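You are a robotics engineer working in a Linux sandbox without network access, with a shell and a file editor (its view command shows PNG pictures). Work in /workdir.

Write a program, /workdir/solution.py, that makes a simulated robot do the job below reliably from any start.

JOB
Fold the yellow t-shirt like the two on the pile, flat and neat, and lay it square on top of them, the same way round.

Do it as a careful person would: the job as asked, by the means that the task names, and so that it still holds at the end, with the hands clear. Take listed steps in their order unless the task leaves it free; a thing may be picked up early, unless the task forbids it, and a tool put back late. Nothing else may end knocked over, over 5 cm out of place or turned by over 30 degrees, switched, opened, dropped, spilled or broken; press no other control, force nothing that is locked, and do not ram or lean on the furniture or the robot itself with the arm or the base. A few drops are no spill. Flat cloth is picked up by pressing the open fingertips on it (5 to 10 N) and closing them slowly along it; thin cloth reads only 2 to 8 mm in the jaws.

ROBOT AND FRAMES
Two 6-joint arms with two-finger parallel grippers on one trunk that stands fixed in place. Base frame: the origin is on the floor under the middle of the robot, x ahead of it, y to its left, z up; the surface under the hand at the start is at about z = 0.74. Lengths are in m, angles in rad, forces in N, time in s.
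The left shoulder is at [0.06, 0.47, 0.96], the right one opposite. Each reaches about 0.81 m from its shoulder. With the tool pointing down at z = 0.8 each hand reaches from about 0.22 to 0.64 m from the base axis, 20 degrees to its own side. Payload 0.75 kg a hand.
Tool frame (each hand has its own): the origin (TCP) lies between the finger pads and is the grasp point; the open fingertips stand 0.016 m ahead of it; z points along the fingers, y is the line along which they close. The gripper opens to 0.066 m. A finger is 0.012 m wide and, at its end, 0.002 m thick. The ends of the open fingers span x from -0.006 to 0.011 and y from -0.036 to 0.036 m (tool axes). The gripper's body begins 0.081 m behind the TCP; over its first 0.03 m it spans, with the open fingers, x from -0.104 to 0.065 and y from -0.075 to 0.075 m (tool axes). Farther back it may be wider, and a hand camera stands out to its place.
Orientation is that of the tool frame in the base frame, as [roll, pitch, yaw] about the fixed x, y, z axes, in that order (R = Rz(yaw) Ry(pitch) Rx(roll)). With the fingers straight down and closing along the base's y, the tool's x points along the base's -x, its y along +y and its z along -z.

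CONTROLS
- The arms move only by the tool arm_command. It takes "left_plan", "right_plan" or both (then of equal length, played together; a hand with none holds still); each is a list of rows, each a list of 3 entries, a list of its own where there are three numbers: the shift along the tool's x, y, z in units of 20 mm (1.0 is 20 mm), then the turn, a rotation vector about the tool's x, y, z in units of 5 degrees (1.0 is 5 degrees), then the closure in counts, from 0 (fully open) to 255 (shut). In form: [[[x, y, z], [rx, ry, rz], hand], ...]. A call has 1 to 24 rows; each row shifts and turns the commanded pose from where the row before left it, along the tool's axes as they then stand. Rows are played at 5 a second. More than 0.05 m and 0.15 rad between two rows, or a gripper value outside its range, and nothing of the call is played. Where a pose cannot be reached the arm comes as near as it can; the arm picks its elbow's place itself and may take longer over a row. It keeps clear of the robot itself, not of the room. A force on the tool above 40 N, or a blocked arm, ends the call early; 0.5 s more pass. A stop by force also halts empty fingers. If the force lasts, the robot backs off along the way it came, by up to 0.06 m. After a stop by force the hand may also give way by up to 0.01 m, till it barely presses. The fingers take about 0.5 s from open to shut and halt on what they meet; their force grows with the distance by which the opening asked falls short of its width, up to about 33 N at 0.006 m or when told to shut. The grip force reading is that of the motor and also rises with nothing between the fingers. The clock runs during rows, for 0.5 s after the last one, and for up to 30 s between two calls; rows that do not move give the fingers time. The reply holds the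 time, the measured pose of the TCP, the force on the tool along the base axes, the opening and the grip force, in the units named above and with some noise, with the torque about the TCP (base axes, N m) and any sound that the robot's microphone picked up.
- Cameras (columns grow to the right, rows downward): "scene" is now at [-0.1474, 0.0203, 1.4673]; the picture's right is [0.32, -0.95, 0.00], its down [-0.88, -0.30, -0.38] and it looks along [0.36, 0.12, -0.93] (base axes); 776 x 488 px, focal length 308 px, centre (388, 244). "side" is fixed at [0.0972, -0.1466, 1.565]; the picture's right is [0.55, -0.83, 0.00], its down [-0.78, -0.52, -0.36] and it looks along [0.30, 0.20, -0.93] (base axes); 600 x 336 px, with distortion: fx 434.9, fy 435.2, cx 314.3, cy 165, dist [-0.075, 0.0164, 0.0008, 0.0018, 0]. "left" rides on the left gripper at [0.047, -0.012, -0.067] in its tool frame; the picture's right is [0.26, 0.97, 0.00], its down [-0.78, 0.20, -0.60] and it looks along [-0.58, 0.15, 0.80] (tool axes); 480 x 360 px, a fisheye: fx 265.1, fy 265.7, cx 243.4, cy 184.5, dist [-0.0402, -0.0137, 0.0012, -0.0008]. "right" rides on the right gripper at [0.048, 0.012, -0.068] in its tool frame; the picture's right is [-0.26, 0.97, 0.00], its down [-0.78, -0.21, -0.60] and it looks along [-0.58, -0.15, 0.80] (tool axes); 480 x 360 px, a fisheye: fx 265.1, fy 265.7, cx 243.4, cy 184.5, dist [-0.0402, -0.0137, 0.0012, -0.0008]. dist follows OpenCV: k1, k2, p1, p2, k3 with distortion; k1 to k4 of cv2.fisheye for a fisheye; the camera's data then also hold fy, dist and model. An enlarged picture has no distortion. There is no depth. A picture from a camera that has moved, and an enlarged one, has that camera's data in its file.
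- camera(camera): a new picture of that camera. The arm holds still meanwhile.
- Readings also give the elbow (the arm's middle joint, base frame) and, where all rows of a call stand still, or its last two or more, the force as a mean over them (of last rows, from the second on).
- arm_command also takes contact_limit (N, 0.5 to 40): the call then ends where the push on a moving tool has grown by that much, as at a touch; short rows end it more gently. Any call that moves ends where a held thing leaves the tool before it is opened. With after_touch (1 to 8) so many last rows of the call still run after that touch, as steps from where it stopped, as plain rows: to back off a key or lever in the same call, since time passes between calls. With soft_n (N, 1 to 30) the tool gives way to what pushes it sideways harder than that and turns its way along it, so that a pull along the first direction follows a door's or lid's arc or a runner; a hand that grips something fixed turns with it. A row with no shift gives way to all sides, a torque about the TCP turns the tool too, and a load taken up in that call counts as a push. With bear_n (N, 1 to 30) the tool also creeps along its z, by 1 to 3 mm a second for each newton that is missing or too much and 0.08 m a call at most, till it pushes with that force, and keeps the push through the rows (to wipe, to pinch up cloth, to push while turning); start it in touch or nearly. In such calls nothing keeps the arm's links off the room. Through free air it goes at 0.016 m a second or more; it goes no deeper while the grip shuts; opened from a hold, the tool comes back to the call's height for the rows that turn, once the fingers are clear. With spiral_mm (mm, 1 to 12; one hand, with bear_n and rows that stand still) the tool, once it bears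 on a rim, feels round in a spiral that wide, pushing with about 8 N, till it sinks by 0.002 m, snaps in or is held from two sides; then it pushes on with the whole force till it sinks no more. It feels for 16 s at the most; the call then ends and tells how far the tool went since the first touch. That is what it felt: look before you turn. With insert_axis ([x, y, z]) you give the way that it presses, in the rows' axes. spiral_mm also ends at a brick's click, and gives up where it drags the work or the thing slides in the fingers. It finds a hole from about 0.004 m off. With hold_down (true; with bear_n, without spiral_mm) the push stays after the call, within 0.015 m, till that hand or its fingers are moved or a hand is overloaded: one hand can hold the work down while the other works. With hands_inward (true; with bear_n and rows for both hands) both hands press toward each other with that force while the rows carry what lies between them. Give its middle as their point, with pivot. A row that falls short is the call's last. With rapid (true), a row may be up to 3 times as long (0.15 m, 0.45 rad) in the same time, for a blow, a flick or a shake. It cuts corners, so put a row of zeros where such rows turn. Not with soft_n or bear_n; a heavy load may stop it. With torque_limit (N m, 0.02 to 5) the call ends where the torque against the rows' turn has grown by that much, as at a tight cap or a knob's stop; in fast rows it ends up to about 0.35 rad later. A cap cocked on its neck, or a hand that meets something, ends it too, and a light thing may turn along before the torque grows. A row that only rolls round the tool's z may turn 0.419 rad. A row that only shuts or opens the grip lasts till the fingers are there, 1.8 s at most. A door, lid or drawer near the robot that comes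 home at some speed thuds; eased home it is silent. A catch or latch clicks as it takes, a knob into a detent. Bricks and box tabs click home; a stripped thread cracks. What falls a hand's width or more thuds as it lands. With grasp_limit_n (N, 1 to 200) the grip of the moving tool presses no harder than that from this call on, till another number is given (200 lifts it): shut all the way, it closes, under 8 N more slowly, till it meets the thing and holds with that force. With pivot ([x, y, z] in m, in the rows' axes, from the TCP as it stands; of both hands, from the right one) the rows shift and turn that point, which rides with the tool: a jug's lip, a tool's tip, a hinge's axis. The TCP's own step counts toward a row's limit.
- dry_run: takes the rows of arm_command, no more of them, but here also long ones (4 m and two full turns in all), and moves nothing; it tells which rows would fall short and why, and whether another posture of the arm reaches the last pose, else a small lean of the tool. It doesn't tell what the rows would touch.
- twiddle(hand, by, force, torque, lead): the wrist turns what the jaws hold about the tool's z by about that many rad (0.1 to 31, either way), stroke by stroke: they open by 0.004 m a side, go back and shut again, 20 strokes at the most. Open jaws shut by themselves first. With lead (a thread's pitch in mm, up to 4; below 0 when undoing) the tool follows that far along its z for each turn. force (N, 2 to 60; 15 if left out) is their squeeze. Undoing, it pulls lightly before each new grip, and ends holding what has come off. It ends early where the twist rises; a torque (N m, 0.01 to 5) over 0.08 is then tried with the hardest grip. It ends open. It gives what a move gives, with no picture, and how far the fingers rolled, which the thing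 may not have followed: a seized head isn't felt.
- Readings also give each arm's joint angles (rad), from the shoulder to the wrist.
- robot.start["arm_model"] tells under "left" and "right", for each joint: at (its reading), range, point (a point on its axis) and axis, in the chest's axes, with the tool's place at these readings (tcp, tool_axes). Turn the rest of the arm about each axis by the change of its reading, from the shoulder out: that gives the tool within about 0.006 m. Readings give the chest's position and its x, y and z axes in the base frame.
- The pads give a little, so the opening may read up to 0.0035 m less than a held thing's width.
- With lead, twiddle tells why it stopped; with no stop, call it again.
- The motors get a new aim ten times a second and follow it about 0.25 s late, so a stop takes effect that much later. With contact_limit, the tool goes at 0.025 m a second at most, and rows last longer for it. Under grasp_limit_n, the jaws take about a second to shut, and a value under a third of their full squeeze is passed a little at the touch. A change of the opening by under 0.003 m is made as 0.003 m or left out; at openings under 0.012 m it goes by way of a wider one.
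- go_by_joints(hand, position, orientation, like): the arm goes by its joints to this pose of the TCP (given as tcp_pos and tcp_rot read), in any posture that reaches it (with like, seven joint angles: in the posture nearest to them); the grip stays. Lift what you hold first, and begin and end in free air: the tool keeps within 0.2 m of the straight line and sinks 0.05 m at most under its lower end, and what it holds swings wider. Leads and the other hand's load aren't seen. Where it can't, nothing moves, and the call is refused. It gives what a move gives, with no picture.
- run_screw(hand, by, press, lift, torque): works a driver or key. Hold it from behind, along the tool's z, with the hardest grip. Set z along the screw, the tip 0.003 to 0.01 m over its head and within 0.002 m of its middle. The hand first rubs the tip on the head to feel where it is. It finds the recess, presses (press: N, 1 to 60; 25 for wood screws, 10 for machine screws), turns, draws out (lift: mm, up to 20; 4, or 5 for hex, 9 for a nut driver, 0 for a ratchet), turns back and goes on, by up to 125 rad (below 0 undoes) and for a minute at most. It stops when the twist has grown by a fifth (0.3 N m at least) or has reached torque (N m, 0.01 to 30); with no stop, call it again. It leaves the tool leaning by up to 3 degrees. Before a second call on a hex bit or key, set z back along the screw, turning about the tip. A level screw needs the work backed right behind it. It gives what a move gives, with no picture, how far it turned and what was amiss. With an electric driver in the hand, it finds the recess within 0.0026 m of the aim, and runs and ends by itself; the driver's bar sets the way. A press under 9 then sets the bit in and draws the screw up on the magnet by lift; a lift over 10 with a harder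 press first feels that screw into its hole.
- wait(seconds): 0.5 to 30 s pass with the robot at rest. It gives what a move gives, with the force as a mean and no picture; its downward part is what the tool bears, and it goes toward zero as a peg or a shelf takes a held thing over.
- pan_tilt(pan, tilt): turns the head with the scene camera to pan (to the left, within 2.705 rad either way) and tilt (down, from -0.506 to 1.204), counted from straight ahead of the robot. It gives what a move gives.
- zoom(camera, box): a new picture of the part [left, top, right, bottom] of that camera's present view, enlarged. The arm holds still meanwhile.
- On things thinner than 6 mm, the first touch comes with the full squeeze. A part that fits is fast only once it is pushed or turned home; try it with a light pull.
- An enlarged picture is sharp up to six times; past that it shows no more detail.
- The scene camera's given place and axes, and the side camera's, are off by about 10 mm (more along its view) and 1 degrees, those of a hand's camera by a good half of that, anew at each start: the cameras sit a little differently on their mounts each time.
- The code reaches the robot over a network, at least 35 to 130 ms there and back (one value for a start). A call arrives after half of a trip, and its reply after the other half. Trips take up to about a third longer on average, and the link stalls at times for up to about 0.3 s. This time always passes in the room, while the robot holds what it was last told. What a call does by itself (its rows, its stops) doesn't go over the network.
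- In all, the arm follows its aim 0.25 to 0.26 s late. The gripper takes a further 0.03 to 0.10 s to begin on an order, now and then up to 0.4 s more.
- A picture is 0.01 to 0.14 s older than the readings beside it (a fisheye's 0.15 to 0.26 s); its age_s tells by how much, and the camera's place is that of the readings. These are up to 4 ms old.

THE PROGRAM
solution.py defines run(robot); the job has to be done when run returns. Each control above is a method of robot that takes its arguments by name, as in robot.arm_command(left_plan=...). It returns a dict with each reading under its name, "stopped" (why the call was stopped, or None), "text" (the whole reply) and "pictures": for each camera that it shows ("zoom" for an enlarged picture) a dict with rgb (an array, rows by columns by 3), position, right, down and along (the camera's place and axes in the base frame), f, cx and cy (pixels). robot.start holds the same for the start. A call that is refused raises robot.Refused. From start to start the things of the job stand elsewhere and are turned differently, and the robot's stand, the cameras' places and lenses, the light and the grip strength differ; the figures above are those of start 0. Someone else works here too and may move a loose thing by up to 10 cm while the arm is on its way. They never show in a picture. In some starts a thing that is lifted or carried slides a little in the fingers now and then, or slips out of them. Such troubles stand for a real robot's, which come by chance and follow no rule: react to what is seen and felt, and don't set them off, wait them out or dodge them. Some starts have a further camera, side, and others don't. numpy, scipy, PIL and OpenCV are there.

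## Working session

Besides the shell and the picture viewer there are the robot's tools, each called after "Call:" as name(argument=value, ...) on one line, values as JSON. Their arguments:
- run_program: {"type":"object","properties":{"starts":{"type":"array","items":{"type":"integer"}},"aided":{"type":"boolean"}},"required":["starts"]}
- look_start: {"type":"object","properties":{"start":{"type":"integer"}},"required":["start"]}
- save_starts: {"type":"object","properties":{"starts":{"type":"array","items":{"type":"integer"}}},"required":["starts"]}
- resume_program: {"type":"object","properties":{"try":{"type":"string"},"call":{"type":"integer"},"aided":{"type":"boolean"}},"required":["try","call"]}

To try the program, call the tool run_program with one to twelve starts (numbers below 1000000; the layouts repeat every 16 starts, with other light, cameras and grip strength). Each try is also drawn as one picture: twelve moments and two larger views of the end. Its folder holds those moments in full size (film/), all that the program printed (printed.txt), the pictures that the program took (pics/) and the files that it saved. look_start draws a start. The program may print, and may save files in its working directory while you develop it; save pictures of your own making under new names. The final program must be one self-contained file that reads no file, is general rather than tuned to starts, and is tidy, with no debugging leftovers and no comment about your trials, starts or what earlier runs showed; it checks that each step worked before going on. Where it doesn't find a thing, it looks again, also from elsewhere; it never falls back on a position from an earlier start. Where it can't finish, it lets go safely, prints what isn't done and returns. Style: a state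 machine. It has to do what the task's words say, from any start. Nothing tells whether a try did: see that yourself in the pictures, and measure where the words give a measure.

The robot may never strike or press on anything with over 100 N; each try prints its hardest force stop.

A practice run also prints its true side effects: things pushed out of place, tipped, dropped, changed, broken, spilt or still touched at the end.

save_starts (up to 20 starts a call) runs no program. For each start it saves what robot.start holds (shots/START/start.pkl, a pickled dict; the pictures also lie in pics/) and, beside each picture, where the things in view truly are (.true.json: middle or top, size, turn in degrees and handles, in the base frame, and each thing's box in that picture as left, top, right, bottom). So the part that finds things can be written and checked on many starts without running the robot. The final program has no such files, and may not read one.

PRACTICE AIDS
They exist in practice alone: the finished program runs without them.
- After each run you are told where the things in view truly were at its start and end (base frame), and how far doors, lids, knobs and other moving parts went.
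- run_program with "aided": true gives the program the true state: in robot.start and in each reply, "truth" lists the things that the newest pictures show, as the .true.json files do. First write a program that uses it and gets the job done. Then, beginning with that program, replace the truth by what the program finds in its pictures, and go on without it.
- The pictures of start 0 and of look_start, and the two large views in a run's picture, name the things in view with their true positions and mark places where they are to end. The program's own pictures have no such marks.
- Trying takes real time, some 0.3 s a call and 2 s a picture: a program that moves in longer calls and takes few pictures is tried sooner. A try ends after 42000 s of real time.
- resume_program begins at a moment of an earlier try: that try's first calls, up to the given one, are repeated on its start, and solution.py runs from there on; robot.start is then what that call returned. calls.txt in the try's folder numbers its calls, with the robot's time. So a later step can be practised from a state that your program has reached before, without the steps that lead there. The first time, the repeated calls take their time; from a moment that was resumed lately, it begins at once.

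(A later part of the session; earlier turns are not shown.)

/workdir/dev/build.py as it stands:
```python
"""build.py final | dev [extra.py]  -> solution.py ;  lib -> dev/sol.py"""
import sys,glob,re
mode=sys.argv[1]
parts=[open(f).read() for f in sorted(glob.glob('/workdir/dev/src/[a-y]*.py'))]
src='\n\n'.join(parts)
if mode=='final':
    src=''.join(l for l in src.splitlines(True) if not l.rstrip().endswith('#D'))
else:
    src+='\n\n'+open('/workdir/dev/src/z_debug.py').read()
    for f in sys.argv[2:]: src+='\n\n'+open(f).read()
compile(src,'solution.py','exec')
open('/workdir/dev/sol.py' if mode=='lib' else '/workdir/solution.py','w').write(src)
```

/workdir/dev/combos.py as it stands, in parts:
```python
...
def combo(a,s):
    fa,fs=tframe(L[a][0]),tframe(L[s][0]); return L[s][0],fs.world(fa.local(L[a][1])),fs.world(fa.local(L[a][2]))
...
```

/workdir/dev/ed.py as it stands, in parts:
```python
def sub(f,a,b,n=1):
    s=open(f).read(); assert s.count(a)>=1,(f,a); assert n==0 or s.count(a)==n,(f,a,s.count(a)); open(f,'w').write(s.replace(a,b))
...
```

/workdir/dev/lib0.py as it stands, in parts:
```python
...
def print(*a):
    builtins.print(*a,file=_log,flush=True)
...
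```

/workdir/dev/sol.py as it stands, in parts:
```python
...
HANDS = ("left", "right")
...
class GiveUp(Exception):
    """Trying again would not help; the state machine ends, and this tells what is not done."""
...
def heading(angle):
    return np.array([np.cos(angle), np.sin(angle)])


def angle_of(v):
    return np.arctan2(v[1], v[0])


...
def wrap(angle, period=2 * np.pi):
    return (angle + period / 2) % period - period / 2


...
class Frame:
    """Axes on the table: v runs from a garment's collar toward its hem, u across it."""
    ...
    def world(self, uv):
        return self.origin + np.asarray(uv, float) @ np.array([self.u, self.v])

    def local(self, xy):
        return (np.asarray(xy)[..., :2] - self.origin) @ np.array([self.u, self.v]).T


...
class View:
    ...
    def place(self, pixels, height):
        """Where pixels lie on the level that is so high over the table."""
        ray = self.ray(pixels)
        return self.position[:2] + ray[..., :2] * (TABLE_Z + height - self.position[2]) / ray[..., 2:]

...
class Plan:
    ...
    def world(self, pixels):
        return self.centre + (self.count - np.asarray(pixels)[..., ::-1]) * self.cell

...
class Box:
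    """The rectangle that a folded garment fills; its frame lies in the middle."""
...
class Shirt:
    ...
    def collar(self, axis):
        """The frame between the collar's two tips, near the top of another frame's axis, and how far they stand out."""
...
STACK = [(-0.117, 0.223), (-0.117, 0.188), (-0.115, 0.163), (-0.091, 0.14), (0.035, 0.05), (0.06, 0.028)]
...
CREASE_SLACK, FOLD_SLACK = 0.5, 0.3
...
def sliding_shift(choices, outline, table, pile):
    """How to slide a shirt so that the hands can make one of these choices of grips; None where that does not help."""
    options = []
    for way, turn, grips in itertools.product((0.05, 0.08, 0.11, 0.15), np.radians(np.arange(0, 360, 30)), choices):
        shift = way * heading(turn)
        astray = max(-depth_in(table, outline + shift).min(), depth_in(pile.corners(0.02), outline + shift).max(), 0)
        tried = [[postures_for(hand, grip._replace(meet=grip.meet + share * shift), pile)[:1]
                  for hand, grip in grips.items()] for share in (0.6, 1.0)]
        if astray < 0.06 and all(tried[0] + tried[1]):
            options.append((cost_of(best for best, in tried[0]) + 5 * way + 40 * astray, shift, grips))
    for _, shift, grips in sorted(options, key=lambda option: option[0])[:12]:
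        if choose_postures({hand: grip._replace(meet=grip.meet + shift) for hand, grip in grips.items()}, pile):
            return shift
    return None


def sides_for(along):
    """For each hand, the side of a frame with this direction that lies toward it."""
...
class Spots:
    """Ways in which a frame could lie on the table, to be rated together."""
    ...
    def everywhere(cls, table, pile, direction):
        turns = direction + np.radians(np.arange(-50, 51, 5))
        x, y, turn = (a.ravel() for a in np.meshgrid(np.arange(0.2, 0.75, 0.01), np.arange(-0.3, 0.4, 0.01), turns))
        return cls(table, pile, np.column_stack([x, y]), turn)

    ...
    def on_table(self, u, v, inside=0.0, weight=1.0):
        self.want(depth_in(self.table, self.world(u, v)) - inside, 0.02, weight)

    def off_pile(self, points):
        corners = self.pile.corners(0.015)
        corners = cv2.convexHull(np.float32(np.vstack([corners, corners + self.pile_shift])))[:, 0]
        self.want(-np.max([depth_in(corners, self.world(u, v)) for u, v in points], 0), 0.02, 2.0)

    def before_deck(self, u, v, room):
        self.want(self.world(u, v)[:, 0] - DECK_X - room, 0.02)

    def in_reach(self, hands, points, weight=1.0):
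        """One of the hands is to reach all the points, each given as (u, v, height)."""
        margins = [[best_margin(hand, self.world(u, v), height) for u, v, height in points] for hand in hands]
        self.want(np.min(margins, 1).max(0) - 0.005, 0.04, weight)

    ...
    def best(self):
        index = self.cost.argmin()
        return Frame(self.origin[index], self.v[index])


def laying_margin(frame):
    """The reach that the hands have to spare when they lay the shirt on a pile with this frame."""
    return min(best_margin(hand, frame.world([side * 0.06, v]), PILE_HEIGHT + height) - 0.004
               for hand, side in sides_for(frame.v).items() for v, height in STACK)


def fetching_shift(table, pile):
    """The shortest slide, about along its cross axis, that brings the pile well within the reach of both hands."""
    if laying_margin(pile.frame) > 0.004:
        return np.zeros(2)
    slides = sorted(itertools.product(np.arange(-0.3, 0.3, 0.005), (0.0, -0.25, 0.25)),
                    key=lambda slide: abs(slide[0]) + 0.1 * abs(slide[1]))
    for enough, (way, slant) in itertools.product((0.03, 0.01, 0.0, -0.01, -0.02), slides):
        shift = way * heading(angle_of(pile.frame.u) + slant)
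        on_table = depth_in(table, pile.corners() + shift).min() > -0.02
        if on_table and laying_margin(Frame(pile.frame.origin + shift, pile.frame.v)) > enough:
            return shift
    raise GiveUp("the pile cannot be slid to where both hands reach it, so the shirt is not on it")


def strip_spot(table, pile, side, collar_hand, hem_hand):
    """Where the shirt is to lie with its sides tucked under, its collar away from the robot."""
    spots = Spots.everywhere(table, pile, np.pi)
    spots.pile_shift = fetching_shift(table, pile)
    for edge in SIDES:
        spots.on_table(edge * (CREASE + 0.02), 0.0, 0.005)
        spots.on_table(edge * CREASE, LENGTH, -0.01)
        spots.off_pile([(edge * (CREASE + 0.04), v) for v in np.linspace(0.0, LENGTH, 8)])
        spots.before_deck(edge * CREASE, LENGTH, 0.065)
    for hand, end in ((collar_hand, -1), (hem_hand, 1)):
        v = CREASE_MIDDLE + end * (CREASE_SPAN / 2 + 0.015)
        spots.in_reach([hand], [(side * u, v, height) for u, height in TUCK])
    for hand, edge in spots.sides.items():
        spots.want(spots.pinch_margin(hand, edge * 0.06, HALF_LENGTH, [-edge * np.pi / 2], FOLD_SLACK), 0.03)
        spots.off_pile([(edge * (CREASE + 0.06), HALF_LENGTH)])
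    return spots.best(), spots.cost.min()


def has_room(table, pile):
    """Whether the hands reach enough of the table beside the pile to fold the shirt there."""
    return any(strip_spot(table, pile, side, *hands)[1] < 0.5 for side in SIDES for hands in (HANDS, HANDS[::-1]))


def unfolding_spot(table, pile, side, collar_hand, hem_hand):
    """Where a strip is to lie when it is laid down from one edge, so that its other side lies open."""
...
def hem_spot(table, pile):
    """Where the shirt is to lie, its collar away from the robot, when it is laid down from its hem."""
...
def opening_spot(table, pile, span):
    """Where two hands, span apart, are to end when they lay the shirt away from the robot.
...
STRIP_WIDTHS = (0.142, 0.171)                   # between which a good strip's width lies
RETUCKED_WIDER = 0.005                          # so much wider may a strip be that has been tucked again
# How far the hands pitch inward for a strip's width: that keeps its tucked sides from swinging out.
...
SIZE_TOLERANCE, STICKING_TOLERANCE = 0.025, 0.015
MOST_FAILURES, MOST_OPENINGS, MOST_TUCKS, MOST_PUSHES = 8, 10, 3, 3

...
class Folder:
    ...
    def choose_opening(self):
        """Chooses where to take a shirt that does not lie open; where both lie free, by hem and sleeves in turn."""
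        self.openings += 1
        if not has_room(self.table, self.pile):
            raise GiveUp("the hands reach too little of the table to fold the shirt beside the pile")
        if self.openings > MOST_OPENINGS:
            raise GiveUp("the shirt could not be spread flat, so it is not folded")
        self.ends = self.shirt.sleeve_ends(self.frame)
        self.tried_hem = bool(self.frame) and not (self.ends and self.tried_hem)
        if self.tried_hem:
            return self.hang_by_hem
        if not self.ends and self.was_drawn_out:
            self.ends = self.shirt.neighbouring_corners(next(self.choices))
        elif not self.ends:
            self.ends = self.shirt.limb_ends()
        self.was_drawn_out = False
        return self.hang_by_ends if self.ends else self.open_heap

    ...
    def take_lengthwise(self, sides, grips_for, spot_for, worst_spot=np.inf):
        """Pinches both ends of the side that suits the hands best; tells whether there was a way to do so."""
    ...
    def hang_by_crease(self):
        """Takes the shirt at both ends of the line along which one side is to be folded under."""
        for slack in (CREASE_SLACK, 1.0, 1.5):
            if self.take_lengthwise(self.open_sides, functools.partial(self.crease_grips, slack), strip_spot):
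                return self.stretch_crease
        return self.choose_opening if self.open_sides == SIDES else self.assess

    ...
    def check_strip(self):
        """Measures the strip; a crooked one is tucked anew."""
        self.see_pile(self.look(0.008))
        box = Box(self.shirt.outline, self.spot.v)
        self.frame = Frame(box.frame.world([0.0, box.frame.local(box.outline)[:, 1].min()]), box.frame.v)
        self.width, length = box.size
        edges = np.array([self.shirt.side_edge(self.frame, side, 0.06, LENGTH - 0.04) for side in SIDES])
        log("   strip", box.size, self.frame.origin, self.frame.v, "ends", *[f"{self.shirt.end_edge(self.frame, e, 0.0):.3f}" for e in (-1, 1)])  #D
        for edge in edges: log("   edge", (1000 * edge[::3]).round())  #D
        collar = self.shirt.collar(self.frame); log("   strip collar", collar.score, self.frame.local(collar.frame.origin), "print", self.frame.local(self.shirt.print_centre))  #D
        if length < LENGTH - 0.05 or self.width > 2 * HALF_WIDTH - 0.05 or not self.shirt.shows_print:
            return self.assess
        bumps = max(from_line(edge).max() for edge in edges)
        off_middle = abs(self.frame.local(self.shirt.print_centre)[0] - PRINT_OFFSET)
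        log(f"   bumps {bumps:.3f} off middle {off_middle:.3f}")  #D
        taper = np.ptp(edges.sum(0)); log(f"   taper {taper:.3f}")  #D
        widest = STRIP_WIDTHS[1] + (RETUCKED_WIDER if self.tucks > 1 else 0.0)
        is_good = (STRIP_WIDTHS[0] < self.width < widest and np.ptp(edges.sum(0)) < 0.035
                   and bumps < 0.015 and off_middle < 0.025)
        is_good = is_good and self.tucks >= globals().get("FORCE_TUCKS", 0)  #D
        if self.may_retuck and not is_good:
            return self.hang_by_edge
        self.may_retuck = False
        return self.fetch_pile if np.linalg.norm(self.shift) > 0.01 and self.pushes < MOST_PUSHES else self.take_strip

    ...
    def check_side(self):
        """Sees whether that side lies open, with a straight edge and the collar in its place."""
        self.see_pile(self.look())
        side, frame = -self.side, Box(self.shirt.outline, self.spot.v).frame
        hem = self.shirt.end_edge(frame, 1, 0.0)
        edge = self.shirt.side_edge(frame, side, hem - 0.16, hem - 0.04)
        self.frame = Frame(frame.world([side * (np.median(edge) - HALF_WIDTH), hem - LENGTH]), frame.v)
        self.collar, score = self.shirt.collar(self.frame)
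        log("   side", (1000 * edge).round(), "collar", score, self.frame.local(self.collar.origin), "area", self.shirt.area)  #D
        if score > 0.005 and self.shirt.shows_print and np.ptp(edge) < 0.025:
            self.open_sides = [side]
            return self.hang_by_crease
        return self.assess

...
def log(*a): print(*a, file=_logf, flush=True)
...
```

View /workdir/tmp/a.jpg

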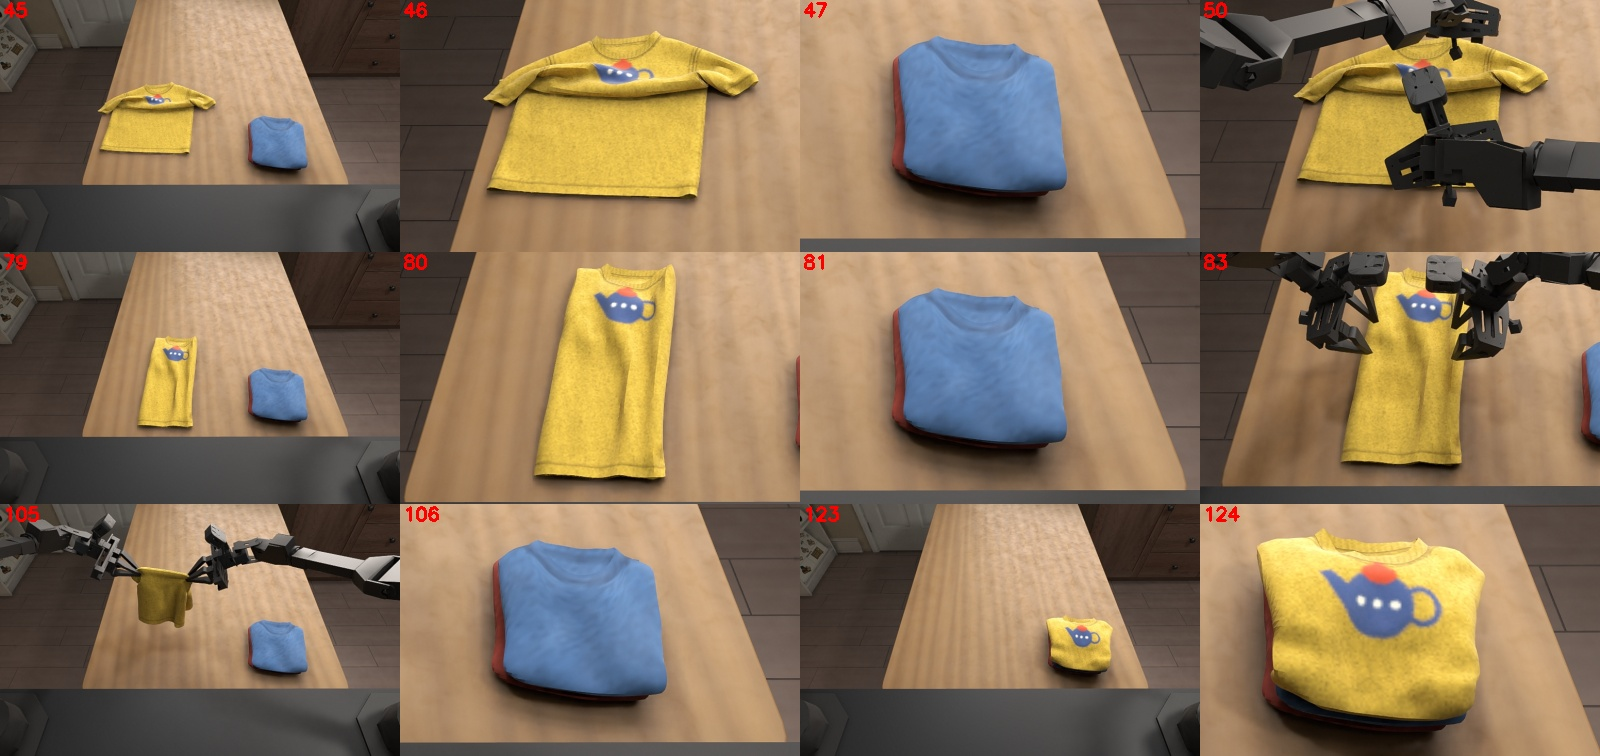

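```bash
cd /workdir; grep -n "square_up" -r dev/src_069/f_machine.py; sed -n '/def check_pile/,/def finish/p' dev/src_069/f_machine.py; grep -n "STROKE\|SQUARE\|FLARE" dev/src_069/*.py; for r in runs/06[5-9]_*; do echo $r; grep -E "result|stroke|STATE square" $r/log.txt | cut -c1-170; done 2>/dev/null | head -120
```

```text
548:        return self.square_up if flare > LEAST_FLARE and self.strokes < MOST_STROKES else self.finish
550:    def square_up(self):
    def check_pile(self):
        """Measures the folded shirt against the pile."""
        packet, pile = self.see_packet(), self.pile
        low, high = extent_of(packet.outline, pile.frame) - extent_of(pile.outline, pile.frame)
        sticking_out = -depth_in(packet.corners(), packet.outline).min()
        flare = max(self.shirt.flare(pile.frame, side).size for side in SIDES)
        log("   flares", *[np.round(self.shirt.flare(pile.frame, side), 3) for side in SIDES])  #D
        log("   result size", high - low, "low", low, "high", high, "turn", np.degrees(wrap(angle_of(packet.frame.v) - angle_of(pile.frame.v))).round(), f"out {sticking_out:.3f}")  #D
        log_packet(self)  #D
        self.is_stacked, self.undone = True, None
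        if np.abs([low, high, high - low]).max() > SIZE_TOLERANCE:
            self.undone = "the folded shirt does not lie square on the pile"
        if max(sticking_out, flare) > STICKING_TOLERANCE or not self.shirt.shows_print:
            self.undone = "the shirt on the pile is not folded neatly"
        return self.square_up if flare > LEAST_FLARE and self.strokes < MOST_STROKES else self.finish

    def square_up(self):
        """Strokes in from the side what stands out beyond the shirt's edge; deeper where it has sprung back."""
        frame, hand = self.pile.frame, nearer_hand(self.pile.frame.origin)
        yaw = angle_of(-sides_for(frame.v)[hand] * frame.u)
        self.strokes += 1
        for side in SIDES:
            line, v, size = self.shirt.flare(frame, side)
            if size > LEAST_FLARE:
                start, goal = line + size + 0.022, line + 0.008 - 0.012 * self.strokes
                tips = [at(frame.world([side * u, np.clip(v, -0.05, 0.03)]), PILE_HEIGHT + height) for u, height in
                        ((start, 0.1), (start, 0.016), (start - 0.005, 0.006), (goal, 0.006), (goal + 0.02, 0.016), (goal + 0.025, 0.1))]
                self.arms.move({hand: [Waypoint(tips[0], upright(hand, tips[2], yaw), 0.05)]})
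                self.arms.move({hand: [Waypoint(tip) for tip in tips[1:3]]}, 0.12)
                self.arms.move({hand: [Waypoint(tips[3])] * 2}, 0.06)
                keep(self.zoom_on(frame.origin, .15, .05).rgb, 'push')  #D
                self.arms.move({hand: [Waypoint(tip) for tip in tips[4:]]}, 0.12)
        return self.check_pile

    def finish(self):
dev/src_069/f_machine.py:14:LEAST_FLARE = 0.012                             # that is worth stroking in
dev/src_069/f_machine.py:15:MOST_FAILURES, MOST_OPENINGS, MOST_TUCKS, MOST_PUSHES, MOST_STROKES = 8, 8, 3, 3, 2
dev/src_069/f_machine.py:548:        return self.square_up if flare > LEAST_FLARE and self.strokes < MOST_STROKES else self.finish
dev/src_069/f_machine.py:557:            if size > LEAST_FLARE:
runs/065_start164
runs/066_start174
runs/067_start164
runs/068_start174
runs/069_start176
   result size [0.018 0.014] low [-0.007  0.001] high [0.011 0.015] turn -4.0 out 0.006
STATE square_up call=93 t=124.8 real=2301
   result size [0.014 0.013] low [0.029 0.01 ] high [0.043 0.023] turn -7.0 out 0.006
STATE square_up call=106 t=140.6 real=2413
   result size [0.001 0.014] low [0.028 0.007] high [0.029 0.021] turn -2.0 out 0.007
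runs/069_start177
   result size [-0.011  0.002] low [0.002 0.014] high [-0.009  0.017] turn -1.0 out 0.009
runs/069_start178
   result size [0.015 0.009] low [-0.021  0.002] high [-0.006  0.011] turn -2.0 out 0.008
STATE square_up call=78 t=112.7 real=2084
   result size [0.012 0.009] low [-0.014  0.003] high [-0.002  0.012] turn -2.0 out 0.009
runs/069_start179
runs/069_start180
   result size [0.017 0.019] low [-0.021  0.001] high [-0.005  0.02 ] turn 2.0 out 0.007
STATE square_up call=80 t=107.0 real=2062
   result size [0.009 0.019] low [-0.013  0.001] high [-0.004  0.02 ] turn 2.0 out 0.007
runs/069_start181
   result size [0.014 0.01 ] low [-0.004  0.002] high [0.01  0.012] turn -10.0 out 0.008
STATE square_up call=94 t=127.9 real=2290
   result size [0.007 0.01 ] low [-0.004  0.002] high [0.003 0.012] turn -8.0 out 0.008
STATE square_up call=102 t=137.5 real=2342
   result size [0.003 0.01 ] low [-0.004  0.002] high [-0.001  0.012] turn -8.0 out 0.009
runs/069_start182
   result size [0.027 0.015] low [-0.01   0.004] high [0.016 0.019] turn 9.0 out 0.008
STATE square_up call=85 t=114.5 real=2083
   result size [0.021 0.015] low [0.014 0.013] high [0.035 0.028] turn -2.0 out 0.006
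STATE square_up call=93 t=125.8 real=2167
   result size [0.01  0.015] low [0.006 0.013] high [0.015 0.029] turn -4.0 out 0.007
runs/069_start183
runs/069_start184
   result size [-0.001  0.01 ] low [-0.001 -0.003] high [-0.002  0.006] turn -1.0 out 0.004
runs/069_start185
   result size [0.019 0.015] low [-0.02   0.001] high [-0.     0.016] turn 3.0 out 0.009
STATE square_up call=90 t=121.7 real=2305
   result size [0.018 0.013] low [-0.013  0.002] high [0.004 0.016] turn 2.0 out 0.009
runs/069_start186
runs/069_start187
   result size [0.02  0.014] low [-0.007  0.003] high [0.013 0.016] turn -4.0 out 0.007
STATE square_up call=89 t=118.3 real=2137
   result size [0.01  0.016] low [0.016 0.005] high [0.026 0.021] turn -3.0 out 0.006
STATE square_up call=102 t=133.8 real=2270
   result size [0.    0.016] low [0.015 0.005] high [0.015 0.021] turn -2.0 out 0.007
```

```bash
cd /workdir/dev; cat mock.py; cat combos.py | head -60; cat ed.py x_par.py x_var.py x_run.py; grep -n "def upright" -A8 src_069/*.py; grep -n "def flare" -A14 src_069/*.py
```

```text
"""kinematic mock: checks row limits, reach and python errors; the shirt is a polygon set by state"""
import sys; sys.path.insert(0,'/workdir/dev')
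from off import *
import sol
HALF=np.array([(.025,.004),(.046,0),(.056,.011),(.14,.048),(.215,.1),(.18,.165),(.145,.165),(.145,.385)]); FOLD=np.array([(.025,.009),(.046,0),(.056,.013),(.07,.03),(.075,.385)])
CORN=np.vstack([HALF[:-1],[(.085,.385)]]); MIRROR=int(os.environ.get('MIRROR',0))
def shape(a,b): return np.vstack([a,b[::-1]*[-1,1]])
UPS=np.array([(.025,.009),(.046,0),(.056,.013),(.13,.035),(.215,.04),(.19,.11),(.145,.11),(.145,.31)])
CAM=dict(position=np.array([-.119,0,1.493]),right=np.array([0,-1.,0]),down=np.array([-.7513,0,-.66]),along=np.array([.66,0,-.7513]),f=308.,cx=388.,cy=244.)
class Mock:
    class Refused(Exception): pass
    def __init__(s,n):
        s.table,s.pile,s.poly=pickle.load(open('layouts.pkl','rb'))[n]; s.h=.004; s.print=None; s.t=0
        s.p={h:np.array([.33,y,1.02]) for h,y in zip(HANDS,(.11,-.15))}; s.R={h:tool_rotation(0) for h in HANDS}; s.o={h:.066 for h in HANDS}; s.start=s.reply(); s.worst=1; s.gap=1; s.hit={}
    def reply(s,**k):
        r=dict(stopped=None,text='',time_s=round(s.t,1),**k)
        for h in HANDS: r.update({h+'_joint angles':[0]*7,h+'_tcp_pos':s.p[h].copy(),h+'_tcp_rot':s.R[h].as_euler('xyz'),h+'_opening':max(s.o[h],.003),h+'_ft_force':[0,0,0],h+'_ft_torque':[0,0,0]})
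        return r
    def pan_tilt(s,**k): return s.reply()
    def go_by_joints(s,**k): return s.reply()
    def wait(s,seconds): return s.reply()
    def arm_command(s,**k):
        plans={h:k[h+'_plan'] for h in HANDS if h+'_plan' in k}; n=len(list(plans.values())[0]); assert n<=24 and all(len(p)==n for p in plans.values()); s.t+=.2*n+.6; m=3 if k.get('rapid') else 1
        for i in range(n):
            for h,p in plans.items():
                d,w,g=p[i]; assert np.linalg.norm(d)*.02<=.05*m and np.linalg.norm(w)*np.radians(5)<=.15*m and 0<=g<=255,(d,w,g)
                s.p[h]=s.p[h]+s.R[h].apply(d)*.02; s.R[h]=s.R[h]*Rotation.from_rotvec(np.array(w)*np.radians(5)); s.o[h]=.066*(1-g/255)
                s.worst=min(s.worst,reach_margin(h,s.tip(h),s.R[h]))
                H=hand_points(s.tip(h),s.R[h]); box=Box(s.pile,[1,0]).corners()
                for name,d in(('deck',np.minimum(DECK_X-H[:,0],DECK_Z-H[:,2]).max()),('table',(TABLE_Z-H[:,2]).max()),('pile',np.minimum(depth_in(box,H),TABLE_Z+.045-H[:,2]).max())):
                    if d>0: s.hit[name,s.state,h]=round(max(s.hit.get((name,s.state,h),0),d),3)
            s.gap=min(s.gap,hands_gap(*[(s.tip(h),s.R[h]) for h in HANDS]))
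        return s.reply()
    def tip(s,h): return s.p[h]+s.R[h].apply(FINGERTIP)
    def render(s,c):
        c=dict(c,rgb=np.full((488,776,3),(70,50,45),np.uint8)); v=View(c)
        def fill(P,col): cv2.fillPoly(c['rgb'],[np.round(v.pixel(P)*16).astype(np.int32)],col,cv2.LINE_AA,4)
        fill([at(p,0) for p in s.table],(200,155,110)); fill([at(p,.03) for p in s.pile],(90,125,175)); B=Box(s.pile,[-1,0]).frame; fill([at(B.world([.04*np.cos(a),-.085+.04*np.sin(a)]),.03) for a in np.linspace(0,np.pi,9)],(70,100,150)); fill([at(p,s.h) for p in s.poly],(215,180,55))
        if s.print is not None: fill([at(s.print+.02*heading(a),s.h) for a in range(6)],(50,60,130))
        for h in HANDS:
            if s.o[h]<.001 and s.state=='survey': fill(s.tip(h)+s.R[h].apply([[0,0,0],[0,.04,-.07],[0,-.04,-.07]]),(40,40,40))
        return c
    def camera(s,camera): return s.reply(pictures={'scene':s.render(CAM)})
    def zoom(s,camera,box):
        k=min(776/(box[2]-box[0]),488/(box[3]-box[1])); return s.reply(pictures={'zoom':s.render(dict(CAM,f=308*k,cx=388+(388-(box[0]+box[2])/2)*k,cy=244+(244-(box[1]+box[3])/2)*k))})
def play(n):
    r=Mock(n); r.state=None; seq=[]
    def ck(m,state):
        prev,new=r.state,state.__name__; r.state=m.state_name=new; seq.append(new); log('STATE',new,r.t)
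        if new=='recover': raise KeyboardInterrupt
        if new=='tuck_sides': m.span=.35
        if new=='slide_shirt':
            d=sliding_shift(m.wanted,m.shirt.outline,m.table,m.pile); print('  slide',d)
            if d is not None:
                r.poly=r.poly+.9*d
                if r.print is not None: r.print=r.print+.9*d
        if prev=='lay_open':
            f=Frame(m.spot.world([0,.06]),-m.spot.v); H=HALF.copy(); H[-1,1]=.27
            r.poly=f.world(shape(H,H)); r.print=None if MIRROR else f.world([0,.08])
        if prev=='hang_by_hem': r.poly=m.spot.world(shape(HALF,HALF)); r.print=m.spot.world([0,.08])
        if prev=='stretch_crease': r.f=m.spot; r.poly=r.f.world(shape(FOLD,FOLD)); r.print=r.f.world([0,.08])
        if new=='fetch_pile': r.home=r.pile; r.pile=r.pile+fetching_shift(m.table,m.pile); print('  shift',fetching_shift(m.table,m.pile))
        if prev=='lay_on_pile': B=Box(r.pile,[-1,0]).frame; r.poly=B.world([(-.09,.1),(.09,.1),(.095,-.1),(-.095,-.1)]); r.h=.05; r.print=r.pile.mean(0)
    push=Folder.push_pile
    def pushing(m,goal):
        push(m,goal)
        if r.state=='return_pile': r.pile=r.poly=r.home; r.print=r.pile.mean(0)
    Folder.push_pile=pushing
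    sol.checkpoint=ck; c=Counted(r)
    try: Folder(c).run()
    except KeyboardInterrupt: pass
    Folder.push_pile=push
    print(n,f't={r.t:.0f} reach {r.worst:.4f} gap {r.gap:.3f}',' '.join(x[:6] for x in seq[5:]),r.hit, np.round(getattr(r,'f',Frame([0,0],[1,0])).origin,2),np.round(getattr(r,'f',Frame([0,0],[1,0])).v,2))
if __name__=='__main__':
    sol.keep=lambda *a,**k:None
    for a in sys.argv[1:]:
        if '=' in a: k,v=a.split('='); setattr(sol,k,eval(v) if v[0] in 'TF0123456789.' else v)
        else: open('log.txt','a').write(f'=== {a}\n'); play(int(a))
"""mock on every arrangement (a) seen from every stand (s)"""
from mock import *
import mock
L=pickle.load(open('/workdir/tmp/layouts.pkl','rb'))
def tframe(T):
    mids=(T+np.roll(T,-1,0))/2; i=np.argmin([np.linalg.norm(m_) for m_ in mids]); return Frame(mids[i],unit(T.mean(0)-mids[i]))
def combo(a,s):
    fa,fs=tframe(L[a][0]),tframe(L[s][0]); return L[s][0],fs.world(fa.local(L[a][1])),fs.world(fa.local(L[a][2]))
init=Mock.__init__
def new(self,n):
    init(self,0); self.table,self.pile,self.poly=combo(n//100,n%100)
Mock.__init__=new
if __name__=='__main__':
    sol.keep=lambda *a,**k:None; sol.log=lambda *a:None; sol.dump=lambda *a:None
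    for a in sys.argv[1:]: play(int(a))
def sub(f,a,b,n=1):
    s=open(f).read(); assert s.count(a)>=1,(f,a); assert n==0 or s.count(a)==n,(f,a,s.count(a)); open(f,'w').write(s.replace(a,b))
def between(f,a,b,new):
    s=open(f).read(); i=s.index(a); j=s.index(b,i); open(f,'w').write(s[:i]+new+s[j:])
A,B,C,D,P,M=['/workdir/dev/src/'+n+'.py' for n in('a_base','b_camera','c_scene','d_shirt','e_plan','f_machine')]

LIMIT=300
VARIANTS={}
_checkpoint=checkpoint
def checkpoint(m,state):
    _checkpoint(m,state)
    t=m.arms.reading['time_s']
    if t>LIMIT and state.__name__ in ('open_heap','hang_by_ends','hang_by_hem','hang_by_crease') or t>LIMIT+70: raise KeyboardInterrupt
def run(robot):
    globals().update(VARIANTS.get(start_no(),{}))
    try: Folder(Counted(robot)).run()
    except BaseException:
        import traceback; log(traceback.format_exc()[-900:])
src_069/a_base.py:182:def upright(hand, tip, yaw):
src_069/a_base.py-183-    """The steepest orientation with this heading in which the hand reaches tip, or comes nearest to it."""
src_069/a_base.py-184-    options = Rotation.from_euler("ZY", [[yaw, np.pi - pitch] for pitch in np.arange(0, STEEPEST_PITCH, 0.05)])
src_069/a_base.py-185-    return options[int(np.minimum(reach_margin(hand, tip, options), 0.005).argmax())]
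src_069/a_base.py-186-
src_069/a_base.py-187-
src_069/a_base.py-188-def swung(hand, tip, rot):
src_069/a_base.py-189-    """The least turn of rot about the vertical with which the hand reaches tip, or comes nearest to it."""
src_069/a_base.py-190-    turn = wrap(azimuth(hand, tip) - angle_of(rot.apply(UP)))
src_069/d_shirt.py:131:    def flare(self, frame, side):
src_069/d_shirt.py-132-        """Of one side of the folded shirt: its edge at the fold, and at which v and how far it stands out beyond that."""
src_069/d_shirt.py-133-        edge = self.side_edge(frame, side, -0.08, 0.06)
src_069/d_shirt.py-134-        line = np.clip(np.median(edge[-3:]), 0.065, 0.095)
src_069/d_shirt.py-135-        return Flare(line, -0.08 + 0.01 * np.flatnonzero(edge > edge.max() - 0.004).mean(), edge.max() - line)
src_069/d_shirt.py-136-
src_069/d_shirt.py-137-    def far_ends(self):
src_069/d_shirt.py-138-        """The two points of a heap that lie farthest apart, the nearer first, each with the way it sticks out.
src_069/d_shirt.py-139-
src_069/d_shirt.py-140-        On the side away from the camera the outline is that of raised cloth, which truly lies nearer.
src_069/d_shirt.py-141-        """
src_069/d_shirt.py-142-        camera = self.plan.view.position
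src_069/d_shirt.py-143-        slant = (self.outline - camera[:2]) / (camera[2] - TABLE_Z)
src_069/d_shirt.py-144-        facing = (outward_normals(self.outline, 8) * slant).sum(1) / np.linalg.norm(slant, axis=1)
src_069/d_shirt.py-145-        points = self.outline - slant * (0.028 * np.maximum(facing, 0) ** 1.5)[:, None]
```

```bash
cd /workdir/dev; cat > e7.py <<'E'
from ed import *
# planning: the pile's shift is a parameter
sub(P,'''    """The shortest slide, about along its cross axis, that brings the pile well within the reach of both hands."""
''','''    """The shortest slide, about along its cross axis, that brings the pile well within the reach of both hands.

    It is zero where the pile stands within their reach, and where no slide leaves room to fold the shirt beside it.
    """
''')
sub(P,'''            return shift
    raise GiveUp("the pile cannot be slid to where both hands reach it, so the shirt is not on it")


def strip_spot(table, pile, side, collar_hand, hem_hand):''','''            return shift if has_room(table, pile, shift) else np.zeros(2)
    return np.zeros(2)


def strip_spot(table, pile, side, collar_hand, hem_hand, pile_shift):''')
sub(P,"    spots.pile_shift = fetching_shift(table, pile)\n","    spots.pile_shift = pile_shift\n")
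sub(P,'''def has_room(table, pile):
    """Whether the hands reach enough of the table beside the pile to fold the shirt there."""
    return any(strip_spot(table, pile, side, *hands)[1] < 0.5 for side in SIDES for hands in (HANDS, HANDS[::-1]))
''','''def has_room(table, pile, pile_shift):
    """Whether the hands reach enough of the table beside the pile and its way to fold the shirt there."""
    return any(strip_spot(table, pile, side, *hands, pile_shift)[1] < 0.5
               for side in SIDES for hands in (HANDS, HANDS[::-1]))


def packet_spot(table, pile):
    """Where both hands are to lay the folded shirt for one to take it to the pile, turned about as it is there."""
    spots = Spots.everywhere(table, pile, np.pi)
    spots.cost += 0.15 * np.abs(wrap(angle_of(spots.v.T) - angle_of(pile.frame.v)))
    for hand, side in spots.sides.items():
        for v in (-0.11, 0.11):
            spots.on_table(side * 0.09, v)
        spots.off_pile([(side * u, v) for u in (0.04, 0.15) for v in (-0.1, 0.0, 0.12)])
        spots.before_deck(side * 0.09, 0.1, 0.06)
        spots.in_reach([hand], [(side * 0.06, v, height) for v, height in STACK])
    return spots.best()
''')
sub(M,"if not has_room(self.table, self.pile):","if not has_room(self.table, self.pile, self.shift):")
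sub(M,'''        for slack in (CREASE_SLACK, 1.0, 1.5):
            if self.take_lengthwise(self.open_sides, functools.partial(self.crease_grips, slack), strip_spot):''','''        spot_for = functools.partial(strip_spot, pile_shift=self.shift)
        for slack in (CREASE_SLACK, 1.0, 1.5):
            if self.take_lengthwise(self.open_sides, functools.partial(self.crease_grips, slack), spot_for):''')
# collar after unfolding
sub(M,'''        """Sees whether that side lies open, with a straight edge and the collar in its place."""
''','''        """Sees whether that side lies open and straight; its edge, the collar and the print vote on the middle."""
''')
sub(M,'''        self.collar, score = self.shirt.collar(self.frame)
        log("   side", (1000 * edge).round(), "collar", score, self.frame.local(self.collar.origin), "area", self.shirt.area)  #D
''','''        collar, score = self.shirt.collar(self.frame)
        middles = self.frame.local([self.frame.origin, collar.origin, self.shirt.print_centre])[:, 0]
        self.collar = Frame(self.frame.world([np.median(middles), 0.0]), frame.v)
        log("   side", (1000 * edge).round(), "collar", score, middles, "area", self.shirt.area)  #D
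''')
sub(M,"# so much wider may a strip be that has been tucked again","# so much wider may a strip be each time that it is tucked again")
sub(M,"widest = STRIP_WIDTHS[1] + (RETUCKED_WIDER if self.tucks > 1 else 0.0)","widest = STRIP_WIDTHS[1] + RETUCKED_WIDER * (self.tucks - 1)")
sub(M,"MOST_FAILURES, MOST_OPENINGS, MOST_TUCKS, MOST_PUSHES = 8, 10, 3, 3","MOST_FAILURES, MOST_OPENINGS, MOST_TUCKS, MOST_PUSHES, MOST_SQUEEZES = 8, 10, 5, 3, 2")
E
PYTHONPATH=. python3 e7.py; python3 build.py lib x_par.py; cat > l10e.py <<'E'
from combos import *
sol.log=lambda *a:None
O=np.array([.099,-.285]); TF=lambda xy:np.round([(xy-O)@heading(np.radians(44)),(xy-O)@heading(np.radians(-46))],3)
table,po,heap=combo(10,10); pile=Box(po,heading(np.radians(140)))
print(table,pile.frame.origin,pile.frame.v,pile.size,laying_margin(pile.frame),fetching_shift(table,pile))
for side in SIDES:
  for hands in (HANDS,HANDS[::-1]):
    f,c=strip_spot(table,pile,side,*hands,np.zeros(2)); print(side,hands,round(c,3),f.origin,TF(f.origin),np.degrees(angle_of(-f.v)).round())
    f,c=unfolding_spot(table,pile,side,*hands); print('    unfold',round(c,3),f.origin,TF(f.origin),np.degrees(angle_of(-f.v)).round())
f=opening_spot(table,pile,.39); print('open',f.origin,TF(f.origin),np.degrees(angle_of(f.v)))
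f=hem_spot(table,pile); print('hem',f.origin,TF(f.origin),np.degrees(angle_of(-f.v)))
f=packet_spot(table,pile); print('packet',f.origin,TF(f.origin),np.degrees(angle_of(-f.v)))
E
python3 l10e.py
```

```text
[[ 1.599 -0.722]
 [ 0.674  0.27 ]
 [ 0.099 -0.285]
 [ 1.087 -1.272]] [ 0.356 -0.332] [-0.766  0.643] [0.165 0.179] -0.12409536933220056 [0. 0.]
1 ('left', 'right') 0.207 [0.63 0.09] [0.642 0.099] 40.0
    unfold 0.202 [0.67 0.07] [0.657 0.141] 45.0
1 ('right', 'left') 0.323 [ 0.74 -0.04] [0.631 0.269] 10.0
    unfold 0.094 [ 0.66 -0.29] [0.4   0.393] -40.0
-1 ('left', 'right') 0.163 [0.66 0.07] [0.65  0.134] 35.0
    unfold 1.263 [0.62 0.12] [0.656 0.071] 45.0
-1 ('right', 'left') 0.363 [ 0.71 -0.13] [0.547 0.313] -5.0
    unfold 0.031 [ 0.73 -0.23] [0.492 0.399] -30.0
open [ 0.62 -0.03] [0.552 0.178] 35.0
hem [ 0.74 -0.03] [0.638 0.262] 29.999999999999986
packet [ 0.49 -0.09] [0.417 0.131] -29.999999999999996
```

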